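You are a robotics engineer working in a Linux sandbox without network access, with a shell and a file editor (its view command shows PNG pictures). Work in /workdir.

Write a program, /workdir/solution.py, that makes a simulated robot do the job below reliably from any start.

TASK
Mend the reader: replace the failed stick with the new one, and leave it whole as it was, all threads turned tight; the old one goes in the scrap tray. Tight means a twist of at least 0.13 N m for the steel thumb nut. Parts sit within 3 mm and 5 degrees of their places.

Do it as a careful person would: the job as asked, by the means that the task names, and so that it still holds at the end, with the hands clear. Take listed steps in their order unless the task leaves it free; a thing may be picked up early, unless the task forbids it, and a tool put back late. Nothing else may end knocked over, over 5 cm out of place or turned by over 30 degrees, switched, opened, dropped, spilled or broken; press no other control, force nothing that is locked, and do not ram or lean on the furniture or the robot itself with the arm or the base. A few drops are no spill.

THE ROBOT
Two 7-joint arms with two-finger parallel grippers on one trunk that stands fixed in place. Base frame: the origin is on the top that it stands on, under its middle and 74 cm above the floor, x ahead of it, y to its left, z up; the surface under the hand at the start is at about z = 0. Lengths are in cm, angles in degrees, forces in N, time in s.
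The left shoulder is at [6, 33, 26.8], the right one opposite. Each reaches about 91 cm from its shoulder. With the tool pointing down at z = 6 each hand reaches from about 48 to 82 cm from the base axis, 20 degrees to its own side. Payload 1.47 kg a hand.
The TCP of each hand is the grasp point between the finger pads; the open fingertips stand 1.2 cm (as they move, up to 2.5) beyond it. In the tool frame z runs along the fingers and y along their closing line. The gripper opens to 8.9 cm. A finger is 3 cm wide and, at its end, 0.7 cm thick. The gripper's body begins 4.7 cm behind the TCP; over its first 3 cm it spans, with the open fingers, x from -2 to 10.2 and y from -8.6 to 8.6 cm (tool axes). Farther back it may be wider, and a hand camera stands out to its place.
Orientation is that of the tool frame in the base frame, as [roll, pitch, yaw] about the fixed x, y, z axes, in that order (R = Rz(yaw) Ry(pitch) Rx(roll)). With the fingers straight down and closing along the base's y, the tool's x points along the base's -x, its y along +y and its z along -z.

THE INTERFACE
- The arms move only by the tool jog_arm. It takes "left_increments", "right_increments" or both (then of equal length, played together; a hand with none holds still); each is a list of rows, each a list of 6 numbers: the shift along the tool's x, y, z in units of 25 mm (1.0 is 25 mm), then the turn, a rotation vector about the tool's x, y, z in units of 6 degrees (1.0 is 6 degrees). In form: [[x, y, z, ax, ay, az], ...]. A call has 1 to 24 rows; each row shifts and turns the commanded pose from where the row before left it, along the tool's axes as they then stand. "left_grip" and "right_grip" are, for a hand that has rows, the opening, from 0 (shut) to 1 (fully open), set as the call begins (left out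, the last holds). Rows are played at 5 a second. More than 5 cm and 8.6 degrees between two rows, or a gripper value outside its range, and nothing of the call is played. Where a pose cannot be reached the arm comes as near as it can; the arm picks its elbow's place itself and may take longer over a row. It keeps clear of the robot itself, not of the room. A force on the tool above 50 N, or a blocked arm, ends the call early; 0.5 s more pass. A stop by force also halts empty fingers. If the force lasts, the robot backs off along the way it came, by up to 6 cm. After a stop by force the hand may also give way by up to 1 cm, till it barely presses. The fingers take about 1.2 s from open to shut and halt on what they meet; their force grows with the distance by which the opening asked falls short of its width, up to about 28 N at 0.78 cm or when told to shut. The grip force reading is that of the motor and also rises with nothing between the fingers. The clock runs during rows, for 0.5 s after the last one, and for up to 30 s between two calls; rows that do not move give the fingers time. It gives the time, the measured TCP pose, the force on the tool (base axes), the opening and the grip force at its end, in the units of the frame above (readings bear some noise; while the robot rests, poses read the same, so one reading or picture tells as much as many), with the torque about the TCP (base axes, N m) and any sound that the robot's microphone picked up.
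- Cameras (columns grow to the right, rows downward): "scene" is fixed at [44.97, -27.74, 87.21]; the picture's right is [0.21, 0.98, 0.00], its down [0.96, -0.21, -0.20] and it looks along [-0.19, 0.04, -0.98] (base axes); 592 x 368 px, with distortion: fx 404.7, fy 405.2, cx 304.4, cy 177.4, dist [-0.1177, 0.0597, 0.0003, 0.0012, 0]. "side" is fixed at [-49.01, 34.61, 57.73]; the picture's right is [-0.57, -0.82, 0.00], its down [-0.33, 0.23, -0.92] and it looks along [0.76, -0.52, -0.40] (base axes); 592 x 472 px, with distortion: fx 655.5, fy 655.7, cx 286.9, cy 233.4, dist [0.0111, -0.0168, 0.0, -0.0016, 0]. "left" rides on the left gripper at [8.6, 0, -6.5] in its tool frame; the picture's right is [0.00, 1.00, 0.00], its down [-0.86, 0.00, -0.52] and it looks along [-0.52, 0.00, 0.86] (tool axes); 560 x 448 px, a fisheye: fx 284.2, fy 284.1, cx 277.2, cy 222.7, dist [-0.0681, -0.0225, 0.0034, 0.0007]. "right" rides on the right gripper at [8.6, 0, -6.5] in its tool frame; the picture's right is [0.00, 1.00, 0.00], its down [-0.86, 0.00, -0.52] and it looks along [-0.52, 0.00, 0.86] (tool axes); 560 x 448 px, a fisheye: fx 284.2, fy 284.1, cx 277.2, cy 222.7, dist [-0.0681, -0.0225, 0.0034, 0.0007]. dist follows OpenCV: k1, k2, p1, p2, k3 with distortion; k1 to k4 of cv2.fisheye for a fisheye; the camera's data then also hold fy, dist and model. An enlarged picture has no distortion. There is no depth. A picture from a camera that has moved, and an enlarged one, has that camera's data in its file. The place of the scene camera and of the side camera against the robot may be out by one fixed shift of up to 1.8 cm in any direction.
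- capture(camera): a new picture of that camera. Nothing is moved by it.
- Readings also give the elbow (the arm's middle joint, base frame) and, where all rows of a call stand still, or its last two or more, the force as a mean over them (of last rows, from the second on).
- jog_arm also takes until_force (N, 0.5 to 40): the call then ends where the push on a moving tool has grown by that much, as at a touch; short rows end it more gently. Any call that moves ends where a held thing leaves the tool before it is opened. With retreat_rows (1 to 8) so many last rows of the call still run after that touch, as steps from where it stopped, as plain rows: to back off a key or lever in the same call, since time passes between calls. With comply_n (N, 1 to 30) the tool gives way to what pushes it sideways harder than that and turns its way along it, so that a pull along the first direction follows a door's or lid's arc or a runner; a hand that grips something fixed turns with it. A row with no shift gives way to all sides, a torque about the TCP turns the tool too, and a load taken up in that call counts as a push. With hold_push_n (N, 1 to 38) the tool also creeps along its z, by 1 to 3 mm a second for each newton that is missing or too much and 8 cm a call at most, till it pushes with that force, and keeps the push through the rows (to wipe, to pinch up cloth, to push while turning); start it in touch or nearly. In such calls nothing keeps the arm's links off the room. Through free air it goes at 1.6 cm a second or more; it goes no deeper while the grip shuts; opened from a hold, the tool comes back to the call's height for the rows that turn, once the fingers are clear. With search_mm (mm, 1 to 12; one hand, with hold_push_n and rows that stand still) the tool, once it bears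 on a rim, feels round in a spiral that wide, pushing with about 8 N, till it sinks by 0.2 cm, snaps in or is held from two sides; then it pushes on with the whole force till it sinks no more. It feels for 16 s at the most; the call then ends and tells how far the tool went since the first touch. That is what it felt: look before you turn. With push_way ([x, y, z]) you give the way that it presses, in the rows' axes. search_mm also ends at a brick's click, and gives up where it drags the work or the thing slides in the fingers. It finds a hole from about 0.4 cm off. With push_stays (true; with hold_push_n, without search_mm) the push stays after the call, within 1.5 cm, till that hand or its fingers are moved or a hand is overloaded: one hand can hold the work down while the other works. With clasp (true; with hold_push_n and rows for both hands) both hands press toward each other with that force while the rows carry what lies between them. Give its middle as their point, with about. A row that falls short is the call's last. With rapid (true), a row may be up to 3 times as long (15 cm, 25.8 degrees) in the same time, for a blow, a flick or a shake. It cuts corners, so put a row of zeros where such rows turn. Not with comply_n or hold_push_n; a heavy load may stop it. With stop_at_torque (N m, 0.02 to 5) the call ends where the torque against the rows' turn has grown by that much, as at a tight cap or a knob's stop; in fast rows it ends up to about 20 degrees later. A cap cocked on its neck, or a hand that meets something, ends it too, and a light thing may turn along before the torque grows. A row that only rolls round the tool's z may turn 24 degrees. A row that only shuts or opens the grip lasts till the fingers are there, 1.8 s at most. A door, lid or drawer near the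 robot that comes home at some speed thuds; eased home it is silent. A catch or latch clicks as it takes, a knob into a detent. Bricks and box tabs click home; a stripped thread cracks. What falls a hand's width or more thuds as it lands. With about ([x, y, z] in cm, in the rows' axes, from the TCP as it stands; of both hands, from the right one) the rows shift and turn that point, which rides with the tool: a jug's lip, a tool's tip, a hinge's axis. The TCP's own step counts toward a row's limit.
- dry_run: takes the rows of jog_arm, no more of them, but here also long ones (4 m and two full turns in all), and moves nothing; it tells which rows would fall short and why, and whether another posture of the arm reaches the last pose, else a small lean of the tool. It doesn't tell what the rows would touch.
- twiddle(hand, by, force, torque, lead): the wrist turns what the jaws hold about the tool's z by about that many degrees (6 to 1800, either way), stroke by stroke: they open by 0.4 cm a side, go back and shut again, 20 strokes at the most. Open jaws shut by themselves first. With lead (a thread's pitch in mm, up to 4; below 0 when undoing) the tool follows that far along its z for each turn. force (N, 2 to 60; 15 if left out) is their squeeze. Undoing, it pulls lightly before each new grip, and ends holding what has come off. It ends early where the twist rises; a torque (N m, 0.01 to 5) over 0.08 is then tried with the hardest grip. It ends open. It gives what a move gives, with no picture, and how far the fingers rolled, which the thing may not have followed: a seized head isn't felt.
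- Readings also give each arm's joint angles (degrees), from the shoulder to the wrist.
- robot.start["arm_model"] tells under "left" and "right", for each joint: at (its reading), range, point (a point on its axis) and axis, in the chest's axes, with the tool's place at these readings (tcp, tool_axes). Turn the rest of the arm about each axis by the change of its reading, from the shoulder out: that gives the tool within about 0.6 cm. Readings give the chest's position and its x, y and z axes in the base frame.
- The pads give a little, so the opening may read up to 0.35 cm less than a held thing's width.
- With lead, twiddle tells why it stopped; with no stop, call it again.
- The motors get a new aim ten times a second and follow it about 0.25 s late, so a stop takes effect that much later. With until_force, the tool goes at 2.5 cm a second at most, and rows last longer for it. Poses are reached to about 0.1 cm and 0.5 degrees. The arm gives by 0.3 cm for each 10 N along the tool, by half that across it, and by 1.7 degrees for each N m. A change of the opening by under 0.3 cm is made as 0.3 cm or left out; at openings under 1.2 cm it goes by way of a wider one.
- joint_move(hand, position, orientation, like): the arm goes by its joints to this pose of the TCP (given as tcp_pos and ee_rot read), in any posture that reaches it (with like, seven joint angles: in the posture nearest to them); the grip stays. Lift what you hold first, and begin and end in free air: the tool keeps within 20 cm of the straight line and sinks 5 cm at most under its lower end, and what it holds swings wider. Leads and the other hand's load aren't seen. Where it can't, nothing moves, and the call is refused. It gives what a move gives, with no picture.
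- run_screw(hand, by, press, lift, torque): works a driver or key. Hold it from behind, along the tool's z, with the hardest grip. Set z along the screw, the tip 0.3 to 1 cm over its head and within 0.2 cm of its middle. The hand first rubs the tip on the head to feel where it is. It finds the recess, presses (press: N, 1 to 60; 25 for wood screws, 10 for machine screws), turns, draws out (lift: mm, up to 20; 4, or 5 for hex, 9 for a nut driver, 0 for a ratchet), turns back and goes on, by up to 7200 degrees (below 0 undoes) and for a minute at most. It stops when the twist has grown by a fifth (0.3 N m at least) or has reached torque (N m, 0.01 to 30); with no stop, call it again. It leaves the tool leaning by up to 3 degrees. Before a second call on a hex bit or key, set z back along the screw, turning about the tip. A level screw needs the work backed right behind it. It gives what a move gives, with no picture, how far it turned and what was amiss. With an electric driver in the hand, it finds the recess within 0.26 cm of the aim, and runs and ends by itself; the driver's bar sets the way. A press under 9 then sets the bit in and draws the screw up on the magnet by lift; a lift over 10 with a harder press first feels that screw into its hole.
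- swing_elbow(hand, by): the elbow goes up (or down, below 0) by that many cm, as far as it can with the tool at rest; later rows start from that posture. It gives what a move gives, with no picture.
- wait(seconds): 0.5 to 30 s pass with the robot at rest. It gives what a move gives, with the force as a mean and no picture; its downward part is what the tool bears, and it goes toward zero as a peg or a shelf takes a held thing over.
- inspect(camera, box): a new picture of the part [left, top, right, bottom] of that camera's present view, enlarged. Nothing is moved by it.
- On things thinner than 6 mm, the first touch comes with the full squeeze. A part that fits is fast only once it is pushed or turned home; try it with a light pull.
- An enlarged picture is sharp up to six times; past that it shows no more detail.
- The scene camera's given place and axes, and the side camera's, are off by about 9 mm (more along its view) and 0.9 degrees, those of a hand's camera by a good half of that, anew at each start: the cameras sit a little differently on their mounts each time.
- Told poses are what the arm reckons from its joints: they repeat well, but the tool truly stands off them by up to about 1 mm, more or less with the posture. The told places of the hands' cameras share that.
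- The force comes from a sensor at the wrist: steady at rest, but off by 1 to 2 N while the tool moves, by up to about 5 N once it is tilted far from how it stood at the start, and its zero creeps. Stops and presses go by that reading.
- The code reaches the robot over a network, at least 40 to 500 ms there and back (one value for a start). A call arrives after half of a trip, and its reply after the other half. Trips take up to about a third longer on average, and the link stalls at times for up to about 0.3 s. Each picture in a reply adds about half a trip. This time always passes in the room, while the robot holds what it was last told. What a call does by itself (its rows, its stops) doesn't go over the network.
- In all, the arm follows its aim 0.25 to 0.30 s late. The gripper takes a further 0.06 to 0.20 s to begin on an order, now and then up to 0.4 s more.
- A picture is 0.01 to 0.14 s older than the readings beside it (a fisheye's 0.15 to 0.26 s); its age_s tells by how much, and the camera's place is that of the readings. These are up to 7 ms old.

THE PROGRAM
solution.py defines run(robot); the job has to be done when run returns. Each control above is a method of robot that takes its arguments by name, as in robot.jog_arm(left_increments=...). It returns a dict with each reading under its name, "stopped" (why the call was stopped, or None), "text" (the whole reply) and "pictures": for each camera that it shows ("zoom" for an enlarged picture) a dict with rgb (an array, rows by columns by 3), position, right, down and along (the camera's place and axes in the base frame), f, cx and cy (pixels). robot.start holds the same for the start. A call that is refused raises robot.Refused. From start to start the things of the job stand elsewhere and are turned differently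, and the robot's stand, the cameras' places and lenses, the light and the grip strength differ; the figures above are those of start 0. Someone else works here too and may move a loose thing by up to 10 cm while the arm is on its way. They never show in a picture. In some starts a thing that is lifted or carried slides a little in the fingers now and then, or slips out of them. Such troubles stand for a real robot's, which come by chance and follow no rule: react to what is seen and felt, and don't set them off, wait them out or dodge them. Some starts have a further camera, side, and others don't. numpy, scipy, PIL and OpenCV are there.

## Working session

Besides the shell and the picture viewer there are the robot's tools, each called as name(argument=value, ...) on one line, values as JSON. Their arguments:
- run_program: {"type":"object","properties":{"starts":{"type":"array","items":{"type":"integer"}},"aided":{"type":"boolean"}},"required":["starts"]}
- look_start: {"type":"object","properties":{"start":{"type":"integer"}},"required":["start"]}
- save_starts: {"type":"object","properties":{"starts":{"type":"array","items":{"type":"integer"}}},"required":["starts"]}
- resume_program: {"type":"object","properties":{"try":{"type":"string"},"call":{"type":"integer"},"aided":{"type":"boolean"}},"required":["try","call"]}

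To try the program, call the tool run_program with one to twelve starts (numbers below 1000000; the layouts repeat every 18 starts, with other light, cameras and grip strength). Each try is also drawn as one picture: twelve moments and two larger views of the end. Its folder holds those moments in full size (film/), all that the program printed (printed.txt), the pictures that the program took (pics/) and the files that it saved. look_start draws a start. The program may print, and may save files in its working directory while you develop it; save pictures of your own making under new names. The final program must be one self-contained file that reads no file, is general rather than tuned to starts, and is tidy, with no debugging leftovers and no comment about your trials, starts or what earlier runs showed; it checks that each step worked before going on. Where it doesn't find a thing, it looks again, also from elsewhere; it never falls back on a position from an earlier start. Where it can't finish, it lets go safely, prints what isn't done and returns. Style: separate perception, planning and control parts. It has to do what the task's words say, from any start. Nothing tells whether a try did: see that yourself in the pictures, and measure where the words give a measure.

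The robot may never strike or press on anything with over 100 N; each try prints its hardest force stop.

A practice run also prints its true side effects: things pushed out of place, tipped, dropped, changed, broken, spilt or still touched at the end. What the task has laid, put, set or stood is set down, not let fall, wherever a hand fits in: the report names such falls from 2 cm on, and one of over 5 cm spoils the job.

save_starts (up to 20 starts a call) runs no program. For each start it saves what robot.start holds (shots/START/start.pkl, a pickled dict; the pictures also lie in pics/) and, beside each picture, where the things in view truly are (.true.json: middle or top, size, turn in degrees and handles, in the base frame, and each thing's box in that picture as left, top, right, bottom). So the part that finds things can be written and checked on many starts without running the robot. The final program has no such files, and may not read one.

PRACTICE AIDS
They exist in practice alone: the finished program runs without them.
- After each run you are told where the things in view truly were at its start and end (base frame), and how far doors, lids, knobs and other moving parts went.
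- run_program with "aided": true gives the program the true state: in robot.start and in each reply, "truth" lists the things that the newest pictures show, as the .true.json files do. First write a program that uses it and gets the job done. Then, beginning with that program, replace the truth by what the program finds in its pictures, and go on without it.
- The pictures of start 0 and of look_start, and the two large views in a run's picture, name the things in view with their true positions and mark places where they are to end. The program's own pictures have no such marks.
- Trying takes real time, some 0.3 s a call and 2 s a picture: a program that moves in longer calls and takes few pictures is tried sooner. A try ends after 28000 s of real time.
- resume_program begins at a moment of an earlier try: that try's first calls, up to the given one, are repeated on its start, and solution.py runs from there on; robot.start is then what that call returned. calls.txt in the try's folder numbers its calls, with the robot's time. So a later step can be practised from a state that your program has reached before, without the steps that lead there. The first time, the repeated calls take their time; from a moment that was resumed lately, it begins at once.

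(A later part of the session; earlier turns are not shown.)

```bash
cd /workdir && cat src/27_world.py src/30_arms.py src/33_planner.py
```

```text
Place = collections.namedtuple("Place", "parent offset cost", defaults=[0.0])    # where a part may be put


class World:
    """Where everything is.  Each thing stands on the table or rides on another thing or a hand."""

    def __init__(self):
        self.places = {}

    def put(self, name, pose, parent=None):
        """Notes a thing's pose, given in its parent's frame if it has one."""
        self.places[name] = parent, pose

    def at(self, place):
        parent, offset = place[:2]
        return offset if parent is None else self.pose(parent) @ offset

    def pose(self, name):
        return self.at(self.places[name])

    def knows(self, name):
        return name in self.places and (self.parent(name) is None or self.knows(self.parent(name)))

    def parent(self, name):
        return self.places[name][0]

    def offset(self, name):
        return self.places[name][1]

    def riders(self, name):
        return [rider for rider, (parent, _) in self.places.items() if parent == name]

    def root(self, name):
        parent = self.parent(name)
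        return name if parent is None else self.root(parent)

    def things(self, without=()):
        return [name for name in self.places if name in SHAPES and name not in without and self.knows(name)]

    def shape(self, name):
        """A thing's shape together with all that rides on it."""
        whole = copy.deepcopy(SHAPES[name])
        for rider in self.riders(name):
            whole.add(SHAPES[rider], self.offset(rider))
        return whole

    def solids(self, without=()):
        return [solid.moved(self.pose(name)) for name in self.things(without) for solid in SHAPES[name].solids]


class Floor:
    """A map of the table from above: where it is bare and how high the other things may stand."""

    SLOPE, LOW_THINGS, TALL_THINGS = 2.6, 11.5, 27.0

    def __init__(self):
        self.grid = Grid((-12, -85), (80, 60), 0.4)
        self.forget()

    def forget(self):
        self.known = np.zeros(self.grid.shape, bool)
        self.clutter = np.zeros(self.grid.shape, bool)
        self.heights = np.zeros(self.grid.shape, np.float32)

    def update(self, view, world):
        """Takes in what an overhead view shows of the table between the known things."""
        grid = self.grid
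        colours, seen = grid.picture(view, 0.0)
        hidden = np.zeros(grid.shape, np.uint8)
        for name in world.things():
            corners = carry(world.pose(name), SHAPES[name].corners())
            cast = view.eye + (corners - view.eye) * view.eye[2] / (view.eye[2] - corners[:, 2:])
            grid.fill(hidden, np.vstack([corners, cast]), 1)
        seen &= grid.grown(hidden, 1.6) == 0
        near = seen & (np.linalg.norm(grid.points() - place_of(world.pose("reader")), axis=2) < 22)
        if near.sum() < 500:
            return
        marked, bright = self.marks(colours, near)
        filled = grid.closed(marked & seen, 8) & bright & seen      # blank paper between printed marks
        closed = grid.closed(marked & seen | filled, 2.8)
        self.clutter[seen] = closed[seen]
        self.known |= seen
        paper = cv2.GaussianBlur(filled.astype(np.float32), (0, 0), 3.5 / grid.step) > 0.5
        limit = np.where(grid.grown(paper, 4) > 0, self.TALL_THINGS, self.LOW_THINGS)
        heights = np.minimum(self.clutter * (1.5 + self.SLOPE * self.depth(self.clutter)), limit)
        self.heights[seen] = heights[seen]

    def marks(self, colours, near):
        """Which cells look like neither table nor mat, and which are bright."""
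        logs = np.log(colours + 12)
        warmth, greenness = logs[..., 0] - logs[..., 2], logs[..., 1] - logs[..., [0, 2]].mean(2)
        warmth = warmth - np.percentile(warmth[near], 55)
        greenness = greenness - np.median(greenness[near])
        light = logs.mean(2) - np.percentile(logs.mean(2)[near], 35)
        strokes = cv2.morphologyEx(light.astype(np.float32), cv2.MORPH_BLACKHAT, self.grid.disc(1.2))
        marked = (warmth > 0.2) | (warmth < -0.62) | (np.abs(greenness) > 0.12) | (light < -0.8) | (strokes > 0.17)
        return marked, (light > 0.1) & (np.abs(warmth) < 0.2)

    def block(self, points):
        """Notes that something stands under these points."""
        layer = np.zeros(self.grid.shape, np.float32)
        self.grid.fill(layer, points, 1)
        self.clutter |= layer > 0

    def depth(self, mask):
        """How far each cell lies inside the mask."""
        return self.grid.step * cv2.distanceTransform(mask.astype(np.uint8), cv2.DIST_L2, 5)

    def terrain(self, world, without=()):
        """The height of all that stands on the table."""
        heights = self.heights.copy()
        for name in world.things(without):
            if world.root(name) not in HANDS:
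                corners, layer = carry(world.pose(name), SHAPES[name].corners()), np.zeros_like(heights)
                self.grid.fill(layer, corners, corners[:, 2].max())
                heights = np.maximum(heights, layer)
        return heights


# ======================================================================================
# Planning
# ======================================================================================

# The robot as spheres.  Arm: (joint, {joint: cm along its axis}, radius).  Others: (x, y, z, radius).
COLUMN = [(0, {0: -24}, 6.3), (0, {0: -16}, 5.3), (0, {0: -8}, 5.6)]
UPPER_ARM = [(0, {}, 5.3), (0, {1: 7.5}, 5.3), (0, {1: 7.5, 2: 10}, 5.3), (0, {2: 12}, 5.3), (0, {2: 20}, 5.0)]
FOREARM = [(2, {}, 5.0), (3, {}, 5.0), (3, {3: -6.5}, 5.0), (4, {4: -34, 3: -5}, 5.0), (4, {4: -29}, 5.0),
           (4, {4: -22}, 4.7), (4, {4: -15}, 4.7), (4, {4: -8, 5: -5}, 4.0)]
WRIST = [(4, {5: -6.5}, 4.5), (4, {}, 4.7), (6, {6: -9}, 4.5), (6, {6: -3}, 4.3)]
HAND = np.array([(0, 0, -11, 5.3), (0, 0, -5.5, 5.5), (0, 0, 0, 2.5), (9.3, 0, -8.6, 2.8), (-4.5, 0, -10.6, 2.8)])
MAST = np.array([(0, 0, 4, 5.5), (4.5, 0, 9.3, 3.5), (-7, 0, 9.3, 4.5)]
                + [(-0.22 * (z - 10), 0, z, 2.8) for z in range(12, 66, 5)] + [(-12, 0, 74, 12)])
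HAND_BODY = np.unique(np.vstack([box_edges(box, 2.5) for box in hand_boxes(4.0)[4:-1]]), axis=0)


def gaps(first, second):
    """The least gap between two sets of spheres (..., n, 4) and (..., m, 4)."""
    first, second = first[..., :, None, :], second[..., None, :, :]
    between_middles = np.linalg.norm(first[..., :3] - second[..., :3], axis=-1)
    return (between_middles - first[..., 3] - second[..., 3]).min((-1, -2))


def tightness(room, enough, none):
    """A cost that is 0 with enough room, 1 with none, and grows on from there."""
    return np.maximum((enough - room) / (enough - none), 0) ** 2


class Chain:
    """An arm's kinematics, for many postures (n, 7) at once."""

    def __init__(self, model, chest):
        self.at, (self.low, self.high) = np.array(model["at"]), np.array(model["range"]).T
        self.points = np.array(model["point"]) + chest
        self.axes = unit(np.array(model["axis"]))
        self.side = np.sign(self.axes[0, 2])    # one arm is the other's mirror image
        self.tool = shift(*(np.array(model["tcp"]) + chest))
        self.tool[:3, :3] = Rotation.from_matrix(np.transpose(model["tool_axes"])).as_matrix()
        self.shoulder = self.points[0]

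    def forward(self, joints):
        """The tool poses, and a point and an axis for each joint."""
        pose = np.tile(np.eye(4), (len(joints), 1, 1))
        points, axes = [], []
        for point, axis, angles in zip(self.points, self.axes, np.radians(joints - self.at).T):
            points.append(pose[:, :3, :3] @ point + pose[:, :3, 3])
            axes.append(pose[:, :3, :3] @ axis)
            cross = np.cross(np.eye(3), axis)
            link = np.tile(np.eye(4), (len(joints), 1, 1))
            link[:, :3, :3] += np.multiply.outer(np.sin(angles), cross)
            link[:, :3, :3] += np.multiply.outer(1 - np.cos(angles), cross @ cross)
            link[:, :3, 3] = point - link[:, :3, :3] @ point
            pose = pose @ link
        return pose @ self.tool, np.stack(points, 1), np.stack(axes, 1)

    @staticmethod
    def jacobian(tools, points, axes):
        return np.concatenate([np.cross(axes, tools[:, None, :3, 3] - points) / 25, axes], 2).transpose(0, 2, 1)

    def solve(self, joints, goals, steps, free=False):
        """Moves the postures toward the goals; also gives how far they miss, in cm.

        free: the joints may pass their limits on the way, as when a posture is sought afresh.
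        """
        for step in range(steps + 1):
            tools, points, axes = self.forward(joints)
            turns = Rotation.from_matrix(goals[:, :3, :3] @ tools[:, :3, :3].transpose(0, 2, 1)).as_rotvec()
            errors = np.c_[(goals[:, :3, 3] - tools[:, :3, 3]) / 25, turns]
            if step == steps:
                return joints, 25 * np.linalg.norm(errors, axis=1)
            rates = self.jacobian(tools, points, axes)
            if not free:
                rates = rates * ramp(np.minimum(joints - self.low, self.high - joints), -3, 12)[:, None] ** 0.5
            square = rates @ rates.transpose(0, 2, 1) + 1e-3 * np.eye(6)
            change = np.degrees(rates.transpose(0, 2, 1) @ np.linalg.solve(square, errors[..., None]))[..., 0]
            joints = joints + change * np.minimum(1, 35 / (np.abs(change).max(1, keepdims=True) + 1e-9))
            joints = wrap(joints - 2) + 2 if free else np.clip(joints, self.low, self.high)

    def seeds(self, goals, count, random):
        """Postures, elbow up, from which to seek each goal: (goals, count, 7)."""
        bearing = np.degrees(np.arctan2(*(goals[:, 1::-1, 3] - self.shoulder[1::-1]).T))
        seeds = random.uniform([-50, -30, -70, 60, -175, -40, -175], [50, 60, 70, 165, 175, 110, 175],
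                               (len(goals), count, 7))
        seeds[:, ::2, 4] /= 4
        seeds[..., 0] += self.side * bearing[:, None]
        return seeds

    def spheres(self, tools, points, axes):
        arm = [np.c_[points[:, joint] + sum(self.side * length * axes[:, k] for k, length in along.items()),
                     np.full(len(tools), radius)] for joint, along, radius in COLUMN + UPPER_ARM + FOREARM + WRIST]
        hand = [np.c_[tools[:, :3, :3] @ sphere[:3] + tools[:, :3, 3], np.full(len(tools), sphere[3])]
                for sphere in HAND]
        return np.stack(arm + hand, 1)

    def body(self, joints):
        return self.spheres(*self.forward(np.array([joints], float)))[0]


def sweeps(shoulder, starts, goals, count):
    """Paths from starts to goals that arc about the shoulder: (2, n, count, 4, 4).

    The first set spins the tool the shorter way against the arm, the second the other way.
    """
    def polar(poses):
        x, y = (poses[:, :2, 3] - shoulder[:2]).T
        return np.c_[np.hypot(x, y), np.degrees(np.arctan2(y, x)), poses[:, 2, 3]]

    def heading(poses):
        return np.degrees(np.arctan2(poses[:, 1, 0], poses[:, 0, 0]))

    def about_z(angles):
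        return Rotation.from_rotvec(np.outer(np.radians(angles), [0, 0, 1]))

    first, change = polar(starts), polar(goals) - polar(starts)
    short = wrap(heading(goals) - heading(starts) - change[:, 1])
    begin, end = Rotation.from_matrix(starts[:, :3, :3]), Rotation.from_matrix(goals[:, :3, :3])
    lean = ((about_z(change[:, 1] + short) * begin).inv() * end).as_rotvec()
    paths = np.tile(np.eye(4), (2, len(starts), count, 1, 1))
    for k, share in enumerate(np.linspace(0, 1, count)):
        radius, bearing, z = (first + share * change).T
        paths[:, :, k, :3, 3] = np.c_[shoulder[0] + radius * np.cos(np.radians(bearing)),
                                      shoulder[1] + radius * np.sin(np.radians(bearing)), z]
        for way, spin in enumerate((short, short - np.where(short > 0, 360, -360))):
            rotation = about_z(share * (change[:, 1] + spin)) * begin * Rotation.from_rotvec(share * lean)
            paths[way, :, k, :3, :3] = rotation.as_matrix()
    return paths


def lifted(poses, height):
    """The poses, raised to this height where they are lower."""
    poses = np.array(poses)
    poses[..., 2, 3] = np.maximum(poses[..., 2, 3], height)
    return poses


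def hand_gap(first, first_opening, second, second_opening):
    """The least distance between two hands, near enough."""
    def one_way(pose, opening, other, other_opening):
        points = carry(inverse(other) @ pose, hand_points(opening))
        return min(Solid.box(*box).distance(points).min() for box in hand_boxes(other_opening))

    return min(one_way(first, first_opening, second, second_opening),
               one_way(second, second_opening, first, first_opening))


class Planner:
    """Chooses hands, postures and paths.  A cost under 2 is easy, one over 10 is not to be tried."""

    JUMP, IMPOSSIBLE = 3.0, 25.0    # the costs of a move by joints, and beyond which nothing is tried
    SAFE_HEIGHT = 34.0              # over everything on the table
    STRAY_HEIGHT = 2.4              # of a loose thing that may have been moved unseen

    def __init__(self, arms, world, floor):
        self.arms, self.world, self.floor = arms, world, floor
        self.random = np.random.default_rng(0)
        self.ground = self.wide_ground = None
        self.refresh()
        self.resting = {hand: arms[hand].chain.body(self.postures(hand, [self.rest_pose(hand)], MAST)[0][0])
                        for hand in HANDS}

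    def refresh(self):
        terrain = self.floor.terrain(self.world)
        self.ground, self.wide_ground = self.floor.grid.grown(terrain, 0.8), self.floor.grid.grown(terrain, 4)

    def rest_pose(self, hand):
        """Behind the shoulder, where neither the arm nor its shoulder is in the way."""
        chain = self.arms[hand].chain
        return (shift(*chain.shoulder[:2], self.SAFE_HEIGHT) @ turn(z=-150 * chain.side) @ shift(33)
                @ pointing_down(0))

    def obstacles(self, hand, other_at_rest=True):
        other = self.arms[other_hand(hand)]
        return np.vstack([MAST, self.resting[other.name] if other_at_rest else other.chain.body(other.joints)])

    def cost(self, hand, joints, obstacles, swing=0.0):
        """How awkward each posture is; swing is the roll that the wrist must have to spare."""
        chain, grid = self.arms[hand].chain, self.floor.grid
        tools, points, axes = chain.forward(joints)
        room = np.minimum(joints - chain.low, chain.high - joints)
        room[:, 6] -= swing
        rates = chain.jacobian(tools, points, axes)
        agility = np.sqrt(np.abs(np.linalg.eigvalsh(rates @ rates.transpose(0, 2, 1))[:, 0]))
        spheres = chain.spheres(tools, points, axes)
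        trunk, moving = np.split(spheres, [len(COLUMN + UPPER_ARM)], 1)
        limb = moving[:, :-len(HAND)]
        body = np.einsum("nij,pj->npi", tools[:, :3, :3], HAND_BODY) + tools[:, None, :3, 3]
        over_ground = np.minimum((limb[..., 2] - limb[..., 3] - grid.read(self.wide_ground, limb)).min(1),
                                 (body[..., 2] - grid.read(self.ground, body)).min(1))
        return (2 * tightness(room, 20, 3).sum(1) + 10 * tightness(room, 4, 0).sum(1)
                + 2 * tightness(agility, 0.25, 0.08)
                + 4 * tightness(gaps(spheres[:, len(COLUMN):], obstacles), 4, 0)
                + 4 * tightness(gaps(moving[:, len(FOREARM):], trunk), 4, 0)
                + 3 * tightness(over_ground, 2, -1)
                + 0.4 * (joints[:, 2] / 90) ** 2 + 1.5 * ramp(np.abs(joints[:, 4]), 60, 120))

    def postures(self, hand, goals, obstacles, swing=0.0, count=20):
        """The best posture for each goal, and its cost."""
        chain, goals = self.arms[hand].chain, np.array(goals)
        seeds = chain.seeds(goals, count, self.random).reshape(-1, 7)
        joints, misses = chain.solve(seeds, np.repeat(goals, count, 0), 14, free=True)
        costs = (self.cost(hand, joints, obstacles, swing) + 100 * ramp(misses, 0.2, 1)).reshape(-1, count)
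        best = costs.argmin(1)
        return joints.reshape(-1, count, 7)[np.arange(len(goals)), best], costs.min(1)

    def follow(self, hand, joints, paths, obstacles, swing=0.0):
        """The cost of following each path (n, count, 4, 4) from each posture without a jump."""
        chain, worst = self.arms[hand].chain, np.zeros(len(joints))
        begin = self.cost(hand, joints, obstacles)
        for k in range(paths.shape[1]):
            joints, misses = chain.solve(joints, paths[:, k], 3)
            on_the_way = 0.6 * (self.cost(hand, joints, obstacles) - begin) + 100 * ramp(misses, 0.5, 1.5)
            worst = np.maximum(worst, on_the_way)
        return np.maximum(worst, self.cost(hand, joints, obstacles, swing))

    def onward(self, hand, joints, starts, goals, swing=0.0):
        """The cost of going on from each start, in that posture, to its goal, over the low things."""
        paths = sweeps(self.arms[hand].chain.shoulder, lifted(starts, 10), lifted(goals, 10), 10)
        paths = np.concatenate([paths, np.broadcast_to(goals[:, None], (2, len(goals), 1, 4, 4))], 2)
        costs = self.follow(hand, np.tile(joints, (2, 1)), np.concatenate(paths), self.obstacles(hand), swing)
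        return costs.reshape(2, -1).min(0)

    def choose_visit(self, tools, hands=HANDS, swing=0.0, goals=None, goal_swing=0.0, extra=0.0):
        """The hand and the index of the best of these tool poses.

        goals: for each tool pose, the tool poses one of which has to be reached next, with their costs.
        """
        self.refresh()
        tools, choices = np.array(tools), []
        for hand in hands:
            arm = self.arms[hand]
            joints, costs = self.postures(hand, tools, self.obstacles(hand), swing)
            costs = costs + extra + 0.6 * ramp(np.abs(joints - arm.joints).max(1), 30, 180)
            costs += 0.8 * (arm.at_rest and not self.arms[other_hand(hand)].at_rest)
            for index in np.argsort(costs)[:6]:
                later = 0.0
                if goals is not None and costs[index] < self.IMPOSSIBLE:
                    later = self.goal_costs(hand, joints[index], tools[index], *goals(index), goal_swing).min()
                choices.append((costs[index] + later, hand, index))
        cost, hand, index = min(choices)
        if cost > self.IMPOSSIBLE:
            raise Failure("no hand reaches there")
        return hand, index

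    def goal_costs(self, hand, joints, start, goals, extra, swing):
        count = len(goals)
        costs = self.onward(hand, np.tile(joints, (count, 1)), np.tile(start, (count, 1, 1)), goals, swing)
        if costs.min() > 2 * self.JUMP:
            costs = np.minimum(costs, self.postures(hand, goals, self.obstacles(hand), swing)[1] + 2 * self.JUMP)
        return costs + extra

    def choose_goal(self, hand, goals, extra=0.0, swing=0.0):
        """The index of the tool pose that this hand goes on to best."""
        self.refresh()
        arm = self.arms[hand]
        costs = self.goal_costs(hand, arm.joints, arm.pose, np.array(goals), extra, swing)
        if costs.min() > self.IMPOSSIBLE:
            raise Failure(f"the {hand} hand doesn't reach there")
        return costs.argmin()

    def choose_pair(self, holds, works):
        """The holding hand and the indices of the best pair among two lists of (pose, opening, cost)."""
        self.refresh()
        postures = {}
        for hand in HANDS:
            chain, column = self.arms[hand].chain, self.resting[other_hand(hand)][:len(COLUMN) + 1]
            for role, options in (("hold", holds), ("work", works)):
                joints, costs = self.postures(hand, [option[0] for option in options], np.vstack([MAST, column]))
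                postures[hand, role] = chain.spheres(*chain.forward(joints)), costs + [o[2] for o in options]
        ranked = []
        for hand in HANDS:
            (first, first_costs), (second, second_costs) = postures[hand, "hold"], postures[other_hand(hand), "work"]
            limb = -len(HAND)
            room = np.minimum(gaps(first[:, None, :limb], second[None]), gaps(first[:, None], second[None, :, :limb]))
            costs = first_costs[:, None] + second_costs[None] + 4 * tightness(room, 4, 0)
            ranked += [(cost, hand, *pair) for pair, cost in np.ndenumerate(costs)]
        best = (self.IMPOSSIBLE,)
        for cost, hand, hold, work in sorted(ranked):
            if cost >= best[0]:
                break
            gap = hand_gap(*holds[hold][:2], *works[work][:2])
            best = min(best, (cost + 6 * tightness(gap, 1.8, 0.7), hand, hold, work))
        if len(best) == 1:
            raise Failure("the hands can't work there together")
        return best[1:]

    def calibration_poses(self, hand, reader):
        """Five tool poses over the reader, spread in roll and place, that the hand reaches with ease."""
        self.refresh()
        outward = place_of(reader)[:2] - self.arms[hand].chain.shoulder[:2]
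        reach = np.linalg.norm(outward)
        middle = place_of(reader)[:2] + outward / reach * np.clip(np.clip(reach, 34, 60) - reach, -8, 8)
        pattern = [shift(y=aside) @ pointing_down(roll) for roll, aside in ((-60, 0), (-10, 6), (0, 0), (10, -6), (60, 0))]
        bearing = np.degrees(np.arctan2(outward[1], outward[0]))
        sets = np.array([[flat(*middle, 14, bearing + azimuth) @ pose for pose in pattern] for azimuth in (0, -45, 45)])
        costs = self.postures(hand, np.concatenate(sets), self.obstacles(hand))[1].reshape(len(sets), -1)
        return sets[(costs.max(1) + [0, 0.5, 0.5]).argmin()]

    def clear_height(self, hand, path):
        """The tool height at which the hand and its load pass over all things along the path."""
        points = [hand_points(self.arms[hand].opening)]
        for name in self.world.riders(hand):
            points += [carry(self.world.offset(name), points) for points in (SHAPES[name].points, SHAPES[name].corners())]
        points = np.einsum("nij,pj->npi", path[:, :3, :3], np.vstack(points))
        ground = np.maximum(self.floor.grid.read(self.ground, points + path[:, None, :3, 3]), self.STRAY_HEIGHT)
        return (ground - points[..., 2]).max() + 1.0

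    def route(self, hand, goal, then, swing=0.0):
        """How to get to the goal so that the pose `then` can follow.

        Gives the poses of a path, or None where a jump is better, and the posture for a jump.
        """
        self.refresh()
        arm, shoulder = self.arms[hand], self.arms[hand].chain.shoulder
        obstacles = self.obstacles(hand, other_at_rest=False)
        arcs = []
        for way, direct in enumerate(sweeps(shoulder, arm.pose[None], goal[None], 50)[:, 0]):
            least = self.clear_height(hand, direct)
            arcs += [sweeps(shoulder, lifted([arm.pose], height), lifted([goal], height), 37)[way, 0]
                     for height in (least, least + 10, self.SAFE_HEIGHT + 8)]
        paths = np.array([[*arc[::2], (arc[-1] + goal) / 2, goal, then] for arc in arcs])
        costs = self.follow(hand, np.tile(arm.joints, (len(paths), 1)), paths, obstacles, swing)
        costs += np.tile([0, 0.7, 1.4], 2) + np.repeat([0, 0.5], 3)
        (posture,), (cost,) = self.postures(hand, [then], obstacles, swing, count=60)
        if costs.min() > cost + self.JUMP * (2 if self.world.riders(hand) else 1):
            return None, posture
        arc = arcs[costs.argmin()]
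        rows = np.sum([np.divide(apart(*pair), (3.2, 7)) for pair in zip(arc, arc[1:])], 0).max()
        arc = arc[::next((skip for skip in (36, 18, 12, 9, 6, 4, 3, 2) if 36 / skip >= rows), 1)]
        return [arc[0], *arc, arc[-1], goal], posture
```

```bash
cd /workdir && cat src/36_grasps.py src/43_scout.py dev/tail.py dev/build.py
```

```text
Grasp = collections.namedtuple("Grasp", "height width opening back tilts")
NUT_GRASP = Grasp(height=0.33, width=2.1, opening=3.2, back=0.0, tilts=(0,))
STICK_GRASP = Grasp(height=0.18, width=2.2, opening=3.2, back=0.0, tilts=(0, -14, 14))
GRASPS = {"hood": Grasp(height=1.1, width=4.8, opening=6.2, back=0.0, tilts=(0, -18, 18)),
          "heat sink": Grasp(height=0.25, width=4.4, opening=6.0, back=0.0, tilts=(0, -14, 14)),
          "plug": Grasp(height=0.22, width=1.47, opening=2.6, back=0.35, tilts=(0, -15, 15)),
          "first nut": NUT_GRASP, "second nut": NUT_GRASP, "old stick": STICK_GRASP, "new stick": STICK_GRASP}
POST_GRASP = Grasp(height=PLATE_TOP + 0.25, width=1.06, opening=2.6, back=0.0, tilts=(20, 30, 40))
FINGER_HALF_WIDTH = 1.5


def grasp_pose(grasp, azimuth, tilt):
    """The tool in a part's frame: jaws across the azimuth, the fingers' lowest corner at the grasp's height."""
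    height = grasp.height + FINGER_HALF_WIDTH * np.sin(np.radians(abs(tilt)))
    return shift(-grasp.back, 0, height) @ pointing_down(azimuth, tilt) @ shift(z=-finger_reach(grasp.width))


def grasps_of(name, azimuths=(0, 180)):
    """The ways to hold a part, each with a cost."""
    grasp = GRASPS[name]
    return [(grasp_pose(grasp, azimuth, tilt), 1.5 * (tilt != 0) + abs(wrap(2 * azimuth)) / 100)
            for azimuth in azimuths for tilt in grasp.tilts]


def post_holds():
    """Ways to hold the reader by the flats of a post: (tool in the reader's frame, opening, cost)."""
    holds = []
    for x, azimuth, tilt, sign in itertools.product((-STUD_X, STUD_X), range(0, 360, 60), POST_GRASP.tilts, (-1, 1)):
        lean = turn(z=azimuth) @ shift(sign)
        if lean[0, 3] * x > 0:
            pose = shift(x) @ shift(*-0.8 * place_of(lean)) @ grasp_pose(POST_GRASP, azimuth, sign * tilt)
            holds.append((pose, POST_GRASP.opening, abs(tilt - 28) / 25 + 0.5 * (azimuth % 180 != 0)))
    return holds


def stick_presses():
    """Ways to hold the reader down with shut fingers on its stick, leaning away from the plug."""
    presses = []
    tip = np.array([(x, y, finger_reach(0)) for x in (-FINGER_HALF_WIDTH, FINGER_HALF_WIDTH) for y in (-0.7, 0.7)])
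    for x, azimuth, tilt in itertools.product((1.8, 2.9), range(0, 360, 30), (18, 27, 36)):
        pose = turn(y=tilt) @ pointing_down(azimuth)
        corners = carry(pose, tip)
        lowest = corners[corners[:, 2] < corners[:, 2].min() + 0.01].mean(0)
        pose = shift(*([x, 0, SEATS["old stick"][2, 3] + STICK_HEIGHT] - lowest)) @ pose
        presses.append((pose, 0.0, 0.3 * (x - 1.8) + (tilt - 18) / 25 + 0.7 * (azimuth % 90 != 0)))
    return presses


class Parking:
    """Finds places on the bare table for the parts that come off."""

    def __init__(self, arms, world, floor):
        self.world, self.floor = world, floor
        self.shoulders = np.array([arm.chain.shoulder[:2] for arm in arms.values()])

    @staticmethod
    def footprint(name):
        reach = GRASPS[name].opening / 2 + 1.2
        fingers = box_edges(((-1.6, 1.6), (-reach, reach), (0, 0)), 1.5)
        corners = SHAPES[name].corners()
        body = box_edges([(low, high) for low, high in zip(corners.min(0), corners.max(0) * [1, 1, 0])], 1.5)
        return np.unique(np.vstack([fingers, body]), axis=0)

    def ranked(self, name, blocked):
        """All poses with room for the part, the best first, and their costs."""
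        grid, reader = self.floor.grid, self.world.pose("reader")
        room = self.floor.depth(blocked == 0)
        places = Grid(place_of(reader) - 38, place_of(reader) + 38, 1.5).points().reshape(-1, 3)
        places = places[grid.read(room, places) > 2]
        reach = np.linalg.norm(places[:, None, :2] - self.shoulders, axis=2)
        far = (0.05 * np.linalg.norm(places - place_of(reader), axis=1)
               + 2 * (tightness(reach, 28, 20) + tightness(reach, 60, 70)).min(1))
        poses, costs = [], []
        for yaw in range(-180, 180, 15 if SHAPES[name].repeat else 60):
            rotation = turn(z=yaw_of(reader) + yaw)
            gap = grid.read(room, places[:, None] + carry(rotation, self.footprint(name))).min(1)
            poses += [shift(*place) @ rotation for place in places[gap > 0.7]]
            costs += list((far + 2 * tightness(gap, 3, 0.7) + abs(yaw) / 300)[gap > 0.7])
        if not poses:
            raise Failure(f"there is no room to put the {name} down")
        order = np.argsort(costs)
        return np.array(poses)[order], np.array(costs)[order]

    def places(self, name, count=50):
        """A spread of good places for a part that leave room for the covers still to come off."""
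        floor = self.floor
        blocked = (~floor.known | floor.clutter | (floor.terrain(self.world) > 0)).astype(np.float32)
        for later in ("heat sink", "hood"):
            if later != name and self.world.parent(later) == "reader":
                best = self.ranked(later, blocked)[0][0]
                floor.grid.fill(blocked, carry(best, 1.08 * SHAPES[later].corners()), 1)
        poses, costs = self.ranked(name, blocked)
        chosen, left = [], np.ones(len(poses), bool)
        while left.any() and len(chosen) < count:
            chosen.append(left.argmax())
            offsets = poses - poses[chosen[-1]]
            left &= (np.linalg.norm(offsets[:, :2, 3], axis=1) > 5) | (np.linalg.norm(offsets[:, :2, 0], axis=1) > 0.7)
        return [Place(None, poses[k], costs[k]) for k in chosen]


class Scout(Mover):
    """Looks for things, moving the cameras where it must."""

    SURE = 0.5      # the rating from which a thing counts as seen
    READER_SLACK = (0, 0, 0.15, 0.3, 0.3, 0)

    def __init__(self, robot):
        super().__init__(robot)
        self.overhead = Camera(robot, "scene")
        self.overhead_pose = self.overhead.first.pose

    def view(self, arm, points=None):
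        """A view from a hand, or from the overhead camera if there is no arm."""
        if arm is None:
            spheres = np.vstack([MAST[:-1]] + [each.chain.body(each.joints) for each in self.arms.values()])
            return self.overhead.view(self.overhead_pose, [Ball(ball[:3], ball[3] + 1.5) for ball in spheres], points)
        other = self.arms[other_hand(arm.name)]
        screens = [solid.grown(0.15) for solid in hand_solids(arm.pose, arm.opening)[:5]]
        if not other.at_rest:
            screens += [solid.grown(0.3) for solid in hand_solids(other.pose, other.opening)]
        return arm.camera.view(arm.pose @ arm.mount, screens, points, arm.pose)

    def rate(self, arm, name, guess, focus=None):
        """Looks closely for a thing at about this pose; gives the rating and the pose seen."""
        world = self.world
        shape = world.shape(name)
        view = self.view(arm, frame_of(shape, guess, 1.2) if focus is None else around(focus, 6.5, 4.2, 1))
        slack = self.READER_SLACK if name == "reader" and arm else STILL
        rating, fit = identify(view, shape, guess, world.solids(without=[name, *world.riders(name)]), slack)
        return rating, fit.pose

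    def spot(self, arm, name, middle, reach, heights=(0.0,)):
        """Searches a whole picture for a thing and notes where it is; tells whether it was found."""
        view, shape = self.view(arm), self.world.shape(name)
        for height in heights:
            for guess in search(view, shape, height, middle, reach):
                rating, pose = self.rate(arm, name, guess)
                if rating > self.SURE:
                    if shape.repeat < 360 and self.world.knows(name):   # of the ways round that look alike, keep the nearest
                        change = wrap(yaw_of(self.world.pose(name)) - yaw_of(pose))
                        pose = pose @ turn(z=180 * (abs(change) > 90) if shape.repeat else change)
                    self.world.put(name, pose)
                    return True
        return False

    def find(self, arm, name):
        """Looks for a thing that is not where it was: nearby, from higher up, then all over the table."""
        last = self.world.pose(name)
        for height in (0, 20, 28):
            if arm.pose[2, 3] < height:
                arm.glide([lifted(arm.pose, height)])
            if self.spot(arm, name, place_of(last), 14, heights=(last[2, 3],)):
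                return
        self.discover(name)

    def discover(self, name):
        """Searches the whole table, from above and then with the free hands."""
        for arm in self.arms.values():
            self.rest(arm)
        if self.spot(None, name, (32, -20), 48):
            return
        for arm in (arm for arm in self.arms.values() if not arm.load):
            for bearing, azimuth in ((-35, 60), (20, -100), (20, 90), (65, -110), (65, 60)):
                station = shift(*arm.chain.shoulder[:2], 30) @ turn(z=bearing * arm.chain.side) @ shift(32)
                self.travel(self.use(arm.name), station @ pointing_down(azimuth * arm.chain.side))
                if self.spot(arm, name, place_of(station), 26):
                    return
        raise Failure(f"the {name} is nowhere to be seen")

    def locate(self, arm, name, focus=None):
        """Notes where a thing, with all that rides on it, is now; true if about where it was thought."""
        name = self.world.root(name)
        before = self.world.pose(name)
        height = 0.0 if name == "reader" else before[2, 3]
        rating, pose = self.rate(arm, name, flat(*place_of(before)[:2], height, yaw_of(before)), focus)
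        if rating < self.SURE:
            self.find(arm, name)
            return False
        self.world.put(name, pose)
        distance, angle = apart(before, pose)
        return distance < 1.3 and angle < 8

    def refit(self, arm, name, spans):
        """Looks how a part sits on its parent or in the fingers; tells whether it was seen there."""
        world, shape = self.world, SHAPES[name]
        guess, parent = world.pose(name), world.parent(name)
        view = self.view(arm, frame_of(shape, guess, 0.6))
        fit = fit_shape([view], shape, guess, spans, (0.03, 0.03, 0.03, 0.3, 0.3, 0.3 * bool(shape.repeat)),
                        world.solids(without=[name]))
        if fit.found < self.SURE:
            return False
        world.put(name, inverse(world.pose(parent)) @ fit.pose, parent)
        return True

    def map_table(self):
        self.floor.update(self.view(None), self.world)

    def align_overhead(self):
        """Corrects the overhead camera's place by the reader, which the hands have measured."""
        measured = self.world.pose("reader")
        if self.spot(None, "reader", place_of(measured), 5):
            self.overhead_pose = shift(*place_of(measured) - place_of(self.world.pose("reader"))) @ self.overhead_pose
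        self.world.put("reader", measured)

    def calibrate(self, arm):
        """Finds how the hand's camera sits on the hand, from five views of the reader."""
        for _ in range(4):
            stations = self.planner.calibration_poses(arm.name, self.world.pose("reader"))
            self.travel(arm, raised(stations[0], 6), stations[0])
            if not self.spot(arm, "reader", place_of(self.world.pose("reader")), 7):
                self.find(arm, "reader")
                continue
            shape, pose = self.world.shape("reader"), self.world.pose("reader")
            views, poses = [], []
            for station in self.planner.calibration_poses(arm.name, pose):
                self.travel(arm, station)
                view = self.view(arm, frame_of(shape, pose, 1.5))
                fit = fit_shape([view], shape, pose, (1.6, 1.6, 1.2, 0, 0, 2.5), (0, 0, 0, 1, 1, 0))
                if fit.found > self.SURE:
                    views.append(view)
                    poses.append(fit.pose)
            if len(views) >= 4:
                mount, pose, miss = fit_mount(views, shape, poses, arm.mount)
                if miss < 0.9:
                    arm.mount = mount
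                    self.world.put("reader", pose)
                    return
        raise Failure(f"the {arm.name} camera could not be calibrated")


# ---------------------------------------------------------------- DEV TAIL (not in the final build)
import os, pickle, json, time, traceback
np.set_printoptions(precision=2, suppress=True, linewidth=200)
_LOG = None; _R = None; _print = print
TRUE = {"reader": "reader base", "hood": "fan hood", "heat sink": "heat sink", "plug": "retaining plug", "old stick": "failed stick",
        "new stick": "new stick", "tray": "scrap tray", "first nut": "steel thumb nut", "second nut": "steel thumb nut"}
MIDDLE = {"reader": (0, 0, 1.95), "hood": (0, 0, 1.2), "heat sink": (0, 0, .85), "plug": (0, 0, .22), "old stick": (-.28, 0, .4),
          "new stick": (-.28, 0, .4), "tray": (0, 0, 1.1), "first nut": (0, 0, .55), "second nut": (0, 0, .55)}
def log(*a):
    _LOG.write(f'{_R.n:4d} {_R.t:6.1f} ' + ' '.join(str(x) for x in a) + '\n'); _LOG.flush()
def print(*a):
    _print(f'[{_R.n} {_R.t:.0f}s]', *a); log('PRINT', *a)
def vs_truth(name, pose):
    T = [t for t in (_R.truth or []) if t['name'] == TRUE[name] and 'centre' in t]
    if not T: return ''
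    c = carry(pose, MIDDLE[name]); t = min(T, key=lambda t: np.linalg.norm(c - t['centre']))
    dy = wrap(2 * (yaw_of(pose) - t['yaw'] + 90 * ('stick' in name))) / 2
    return f"ERR {c - t['centre']} yaw {dy:.1f} tilt {t['tilt']}"
class Proxy:
    def __init__(s, robot):
        s.robot, s.Refused, s.n, s.t, s.truth, s.last = robot, robot.Refused, 0, robot.start['time_s'], robot.start.get('truth'), dict(robot.start)
        s.start = robot.start
    def __getattr__(s, name):
        def call(**k):
            s.n += 1
            try: r = getattr(s.robot, name)(**k)
            except s.Refused as e:
                log('REFUSED', name, e); raise
            s.t = r.get('time_s', s.t); s.truth = r.get('truth') or s.truth
            s.last.update({a: b for a, b in r.items() if a not in ('pictures', 'truth')})
            hands = [h for h in HANDS if h + '_increments' in k or k.get('hand') == h]
            for h in hands:
                rows = np.array(k.get(h + '_increments', [[0] * 6])) * Arm.ROW_UNITS
                opts = {a: (round(b * 8.9, 2) if a.endswith('grip') else b) for a, b in k.items() if not a.endswith('increments') and a not in ('hand', 'position', 'orientation', 'like', 'push_way')}
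                log(' ', name[:5], h[0], len(rows), rows.sum(0), *[f'{a.split("_")[-1]}={b}' for a, b in opts.items()], '->', r[h + '_tcp_pos'], r[h + '_ee_rot'], 'F', r[h + '_force'], 'T', r[h + '_wrist_torque'], 'w', r[h + '_grip_width'],
                    ('q ' + str(np.round(r[h + '_joint angles']).astype(int)) if np.abs(rows[:, :3]).sum() > 5 or name == 'joint_move' else ''), ('HEARD ' + str(r['heard'])) if r.get('heard') else '', ('STOP ' + r['stopped'][:110]) if r.get('stopped') else '')
            if not hands and name == 'wait': log('  wait', *[(r[h + '_force'], r[h + '_wrist_torque']) for h in HANDS], r.get('heard') or '')
            elif not hands and r.get('heard'): log('  HEARD', r['heard'])
            return r
        return call
def overlay(view, shape, pose, tag, others=()):
    o = Outline(view, shape, pose, 3, others); im = np.ascontiguousarray(view.rgb[:, :, ::-1])
    if len(o.points):
        e, s = o.nearest_edges(np.zeros(len(o.points)), 1.5); tol = max(1., .03 * view.scale(place_of(pose)))
        for p, ee, ss in zip(o.pixels, e, s):
            cv2.circle(im, tuple(int(v) for v in p * 16), 18, (0, 255, 0) if abs(ee) < tol and ss > .35 else (0, 0, 255), -1, cv2.LINE_AA, 4)
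    cv2.putText(im, f'{_R.n} {tag}', (3, 16), 0, .55, (0, 255, 255), 2)
    cv2.imwrite(f'o_{_R.n:04d}.jpg', im)
_views = {}
def _keep(view, **k):
    pickle.dump(dict(lens=view.lens, png=cv2.imencode('.png', view.rgb)[1], pose=view.pose, tool=view.tool, truth=_R.truth, places=dict(_JOB.world.places),
                     screens=[(s.normals, s.offsets) for s in view.screens if isinstance(s, Solid)], **k), open(f'v_{_R.n:04d}.pkl', 'wb'))
_view = Scout.view
def _v(self, arm, points=None):
    v = _views['last'] = _view(self, arm, points); return v
Scout.view = _v
_rate = Scout.rate
def _r(self, arm, name, guess, focus=None):
    rating, pose = _rate(self, arm, name, guess, focus)
    log('RATE', name, arm and arm.name, f'{rating:.2f}', place_of(pose), f'yaw {yaw_of(pose):.1f}', 'moved', between(guess, pose), vs_truth(name, pose))
    overlay(_views['last'], self.world.shape(name), pose, f'{name} {rating:.2f}', self.world.solids(without=[name, *self.world.riders(name)]))
    _keep(_views['last'], kind='rate', name=name, guess=guess, result=pose)
    return rating, pose
Scout.rate = _r
_refit = Scout.refit
def _f(self, arm, name, spans):
    before = self.world.pose(name); ok = _refit(self, arm, name, spans); pose = self.world.pose(name); fit = _views['fit']
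    log('REFIT', name, 'on', self.world.parent(name), ok, f'seen {fit.seen:.2f} found {fit.found:.2f}', 'moved', between(before, fit.pose), vs_truth(name, fit.pose))
    overlay(_views['last'], SHAPES[name], fit.pose, f'refit {name} {fit.found:.2f}', self.world.solids(without=[name]))
    _keep(_views['last'], kind='refit', name=name, guess=before, result=fit.pose, spans=spans)
    return ok
Scout.refit = _f
_fit_shape = fit_shape
def fit_shape(*a, **k):
    f = _views['fit'] = _fit_shape(*a, **k); return f
_fit_mount = fit_mount
def fit_mount(views, shape, poses, mount):
    r = _fit_mount(views, shape, poses, mount)
    log('MOUNT', len(views), between(mount, r[0]), f'miss {r[2]:.2f}', place_of(r[1]), yaw_of(r[1]).round(2), vs_truth('reader', r[1])); return r
def _trace(cls, name, show=lambda a, r: ''):
    f = getattr(cls, name)
    def g(self, *a, **k):
        t = time.process_time()
        try: r = f(self, *a, **k)
        except Failure as e:
            log('FAIL in', name, e); raise
        log(name.upper(), show(a, r), f'cpu {time.process_time() - t:.1f}'); return r
    setattr(cls, name, g)
_trace(Planner, 'route', lambda a, r: (a[0], place_of(a[1]), 'JUMP' if r[0] is None else f'top {max(p[2, 3] for p in r[0]):.1f}', r[1].round()))
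_trace(Planner, 'choose_visit', lambda a, r: r); _trace(Planner, 'choose_pair', lambda a, r: r)
for _n in ('come_down', 'close_on', 'set_down', 'thread_on', 'slide_on'): _trace(Handler, _n, lambda a, r: r)
def _floor_png(job):
    f = job.floor; im = np.zeros((*f.grid.shape, 3), np.uint8); im[f.known] = 90; im[f.clutter] = (0, 0, 200)
    im[..., 1] = np.maximum(im[..., 1], np.clip(f.terrain(job.world) * 25, 0, 255)); cv2.imwrite('floor.png', im.transpose(1, 0, 2))
def _state(job):
    return dict(places=dict(job.world.places), floor={k: getattr(job.floor, k) for k in ('known', 'clutter', 'heights')}, n=_R.n, t=_R.t, last=dict(_R.last), aims={h: a.aim for h, a in job.arms.items()},
                arms={h: (a.mount, a.at_rest) for h, a in job.arms.items()}, extra={k: v for k, v in job.__dict__.items() if k not in ('world', 'floor', 'arms', 'planner', 'parking', 'overhead', 'robot')})
_Job = Job
class Job(_Job):
    def __init__(self, robot):
        global _JOB
        _JOB = self; super().__init__(robot); self.first_step = 0
        if _STATE:
            self.world.places.update(_STATE['places']); self.floor.__dict__.update(_STATE['floor']); self.__dict__.update(_STATE['extra'])
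            for h, a in self.arms.items():
                a.mount, a.at_rest = _STATE['arms'][h]; a.read(_STATE['last']); a.aim = _STATE.get('aims', {}).get(h, a.pose)
            self.first_step = _CFG['step']
    def steps(self):
        def wrapped(i, label, step):
            def go():
                pickle.dump(_state(self), open(f'state_{i:02d}.pkl', 'wb')); log('=====', i, label); _print(f'== {i} [{_R.n} {_R.t:.0f}s] {label}')
                if i >= _CFG.get('stop', 99): raise SystemExit
                if i == self.first_step and _CFG.get('probe'):
                    exec(open(_CFG['probe']).read(), globals(), {'job': self, 'robot': _R}); raise SystemExit
                step(); _floor_png(self)
            return go
        return [(label, wrapped(i, label, step)) for i, (label, step) in enumerate(super().steps())][self.first_step:]
    def let_go(self):
        log(traceback.format_exc())
        if not _CFG.get('no_let_go'): super().let_go()
_run = run
def run(robot):
    global _LOG, _R, _STATE, _CFG
    _CFG = CONFIG; _LOG = open('log.txt', 'w'); _R = Proxy(robot); _STATE = None
    if robot.start['time_s'] > 0:
        d = '/workdir/runs/' + _CFG['run']; _R.start = pickle.load(open(d + '/start.pkl', 'rb')); _STATE = pickle.load(open(f"{d}/state_{_CFG['step']:02d}.pkl", 'rb')); _R.n = _STATE['n']; _R.last = dict(_STATE['last'])
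        assert abs(_STATE['t'] - robot.start['time_s']) < 1, (_STATE['t'], robot.start['time_s'])
    pickle.dump(dict(_R.start), open('start.pkl', 'wb')); t = time.time()
    try: _run(_R)
    except SystemExit: pass
    except Exception: log(traceback.format_exc()); _print(traceback.format_exc()[-1500:])
    _print(f'END calls {_R.n} sim {_R.t:.0f} real {time.time() - t:.0f} cpu {time.process_time():.0f}')
"""python3 dev/build.py final | [run=025_start1 step=5 stop=9 probe=/path no_let_go=1]"""
import sys,glob,pickle
parts=[open(f).read().strip('\n') for f in sorted(glob.glob('/workdir/src/*.py'))]
text='\n\n\n'.join(parts)+'\n'
if sys.argv[1:]!=['final']:
    cfg={k:(int(v) if v.isdigit() else v) for k,v in (a.split('=') for a in sys.argv[1:])}
    if 'run' in cfg:
        cfg['run']=glob.glob('/workdir/runs/%03d*'%cfg['run'] if isinstance(cfg['run'],int) else '/workdir/runs/'+cfg['run'])[0].split('/')[-1]
        st=pickle.load(open(f"/workdir/runs/{cfg['run']}/state_{cfg['step']:02d}.pkl",'rb'))
        print('resume',cfg['run'],'call',st['n'],'t',st['t'],[l.strip() for l in open(f"/workdir/runs/{cfg['run']}/calls.txt") if l.split()[0]==str(st['n'])])
    text+=f'\nCONFIG = {cfg!r}\n'+open('/workdir/dev/tail.py').read()
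compile(text,'solution.py','exec'); open('/workdir/solution.py','w').write(text)
```

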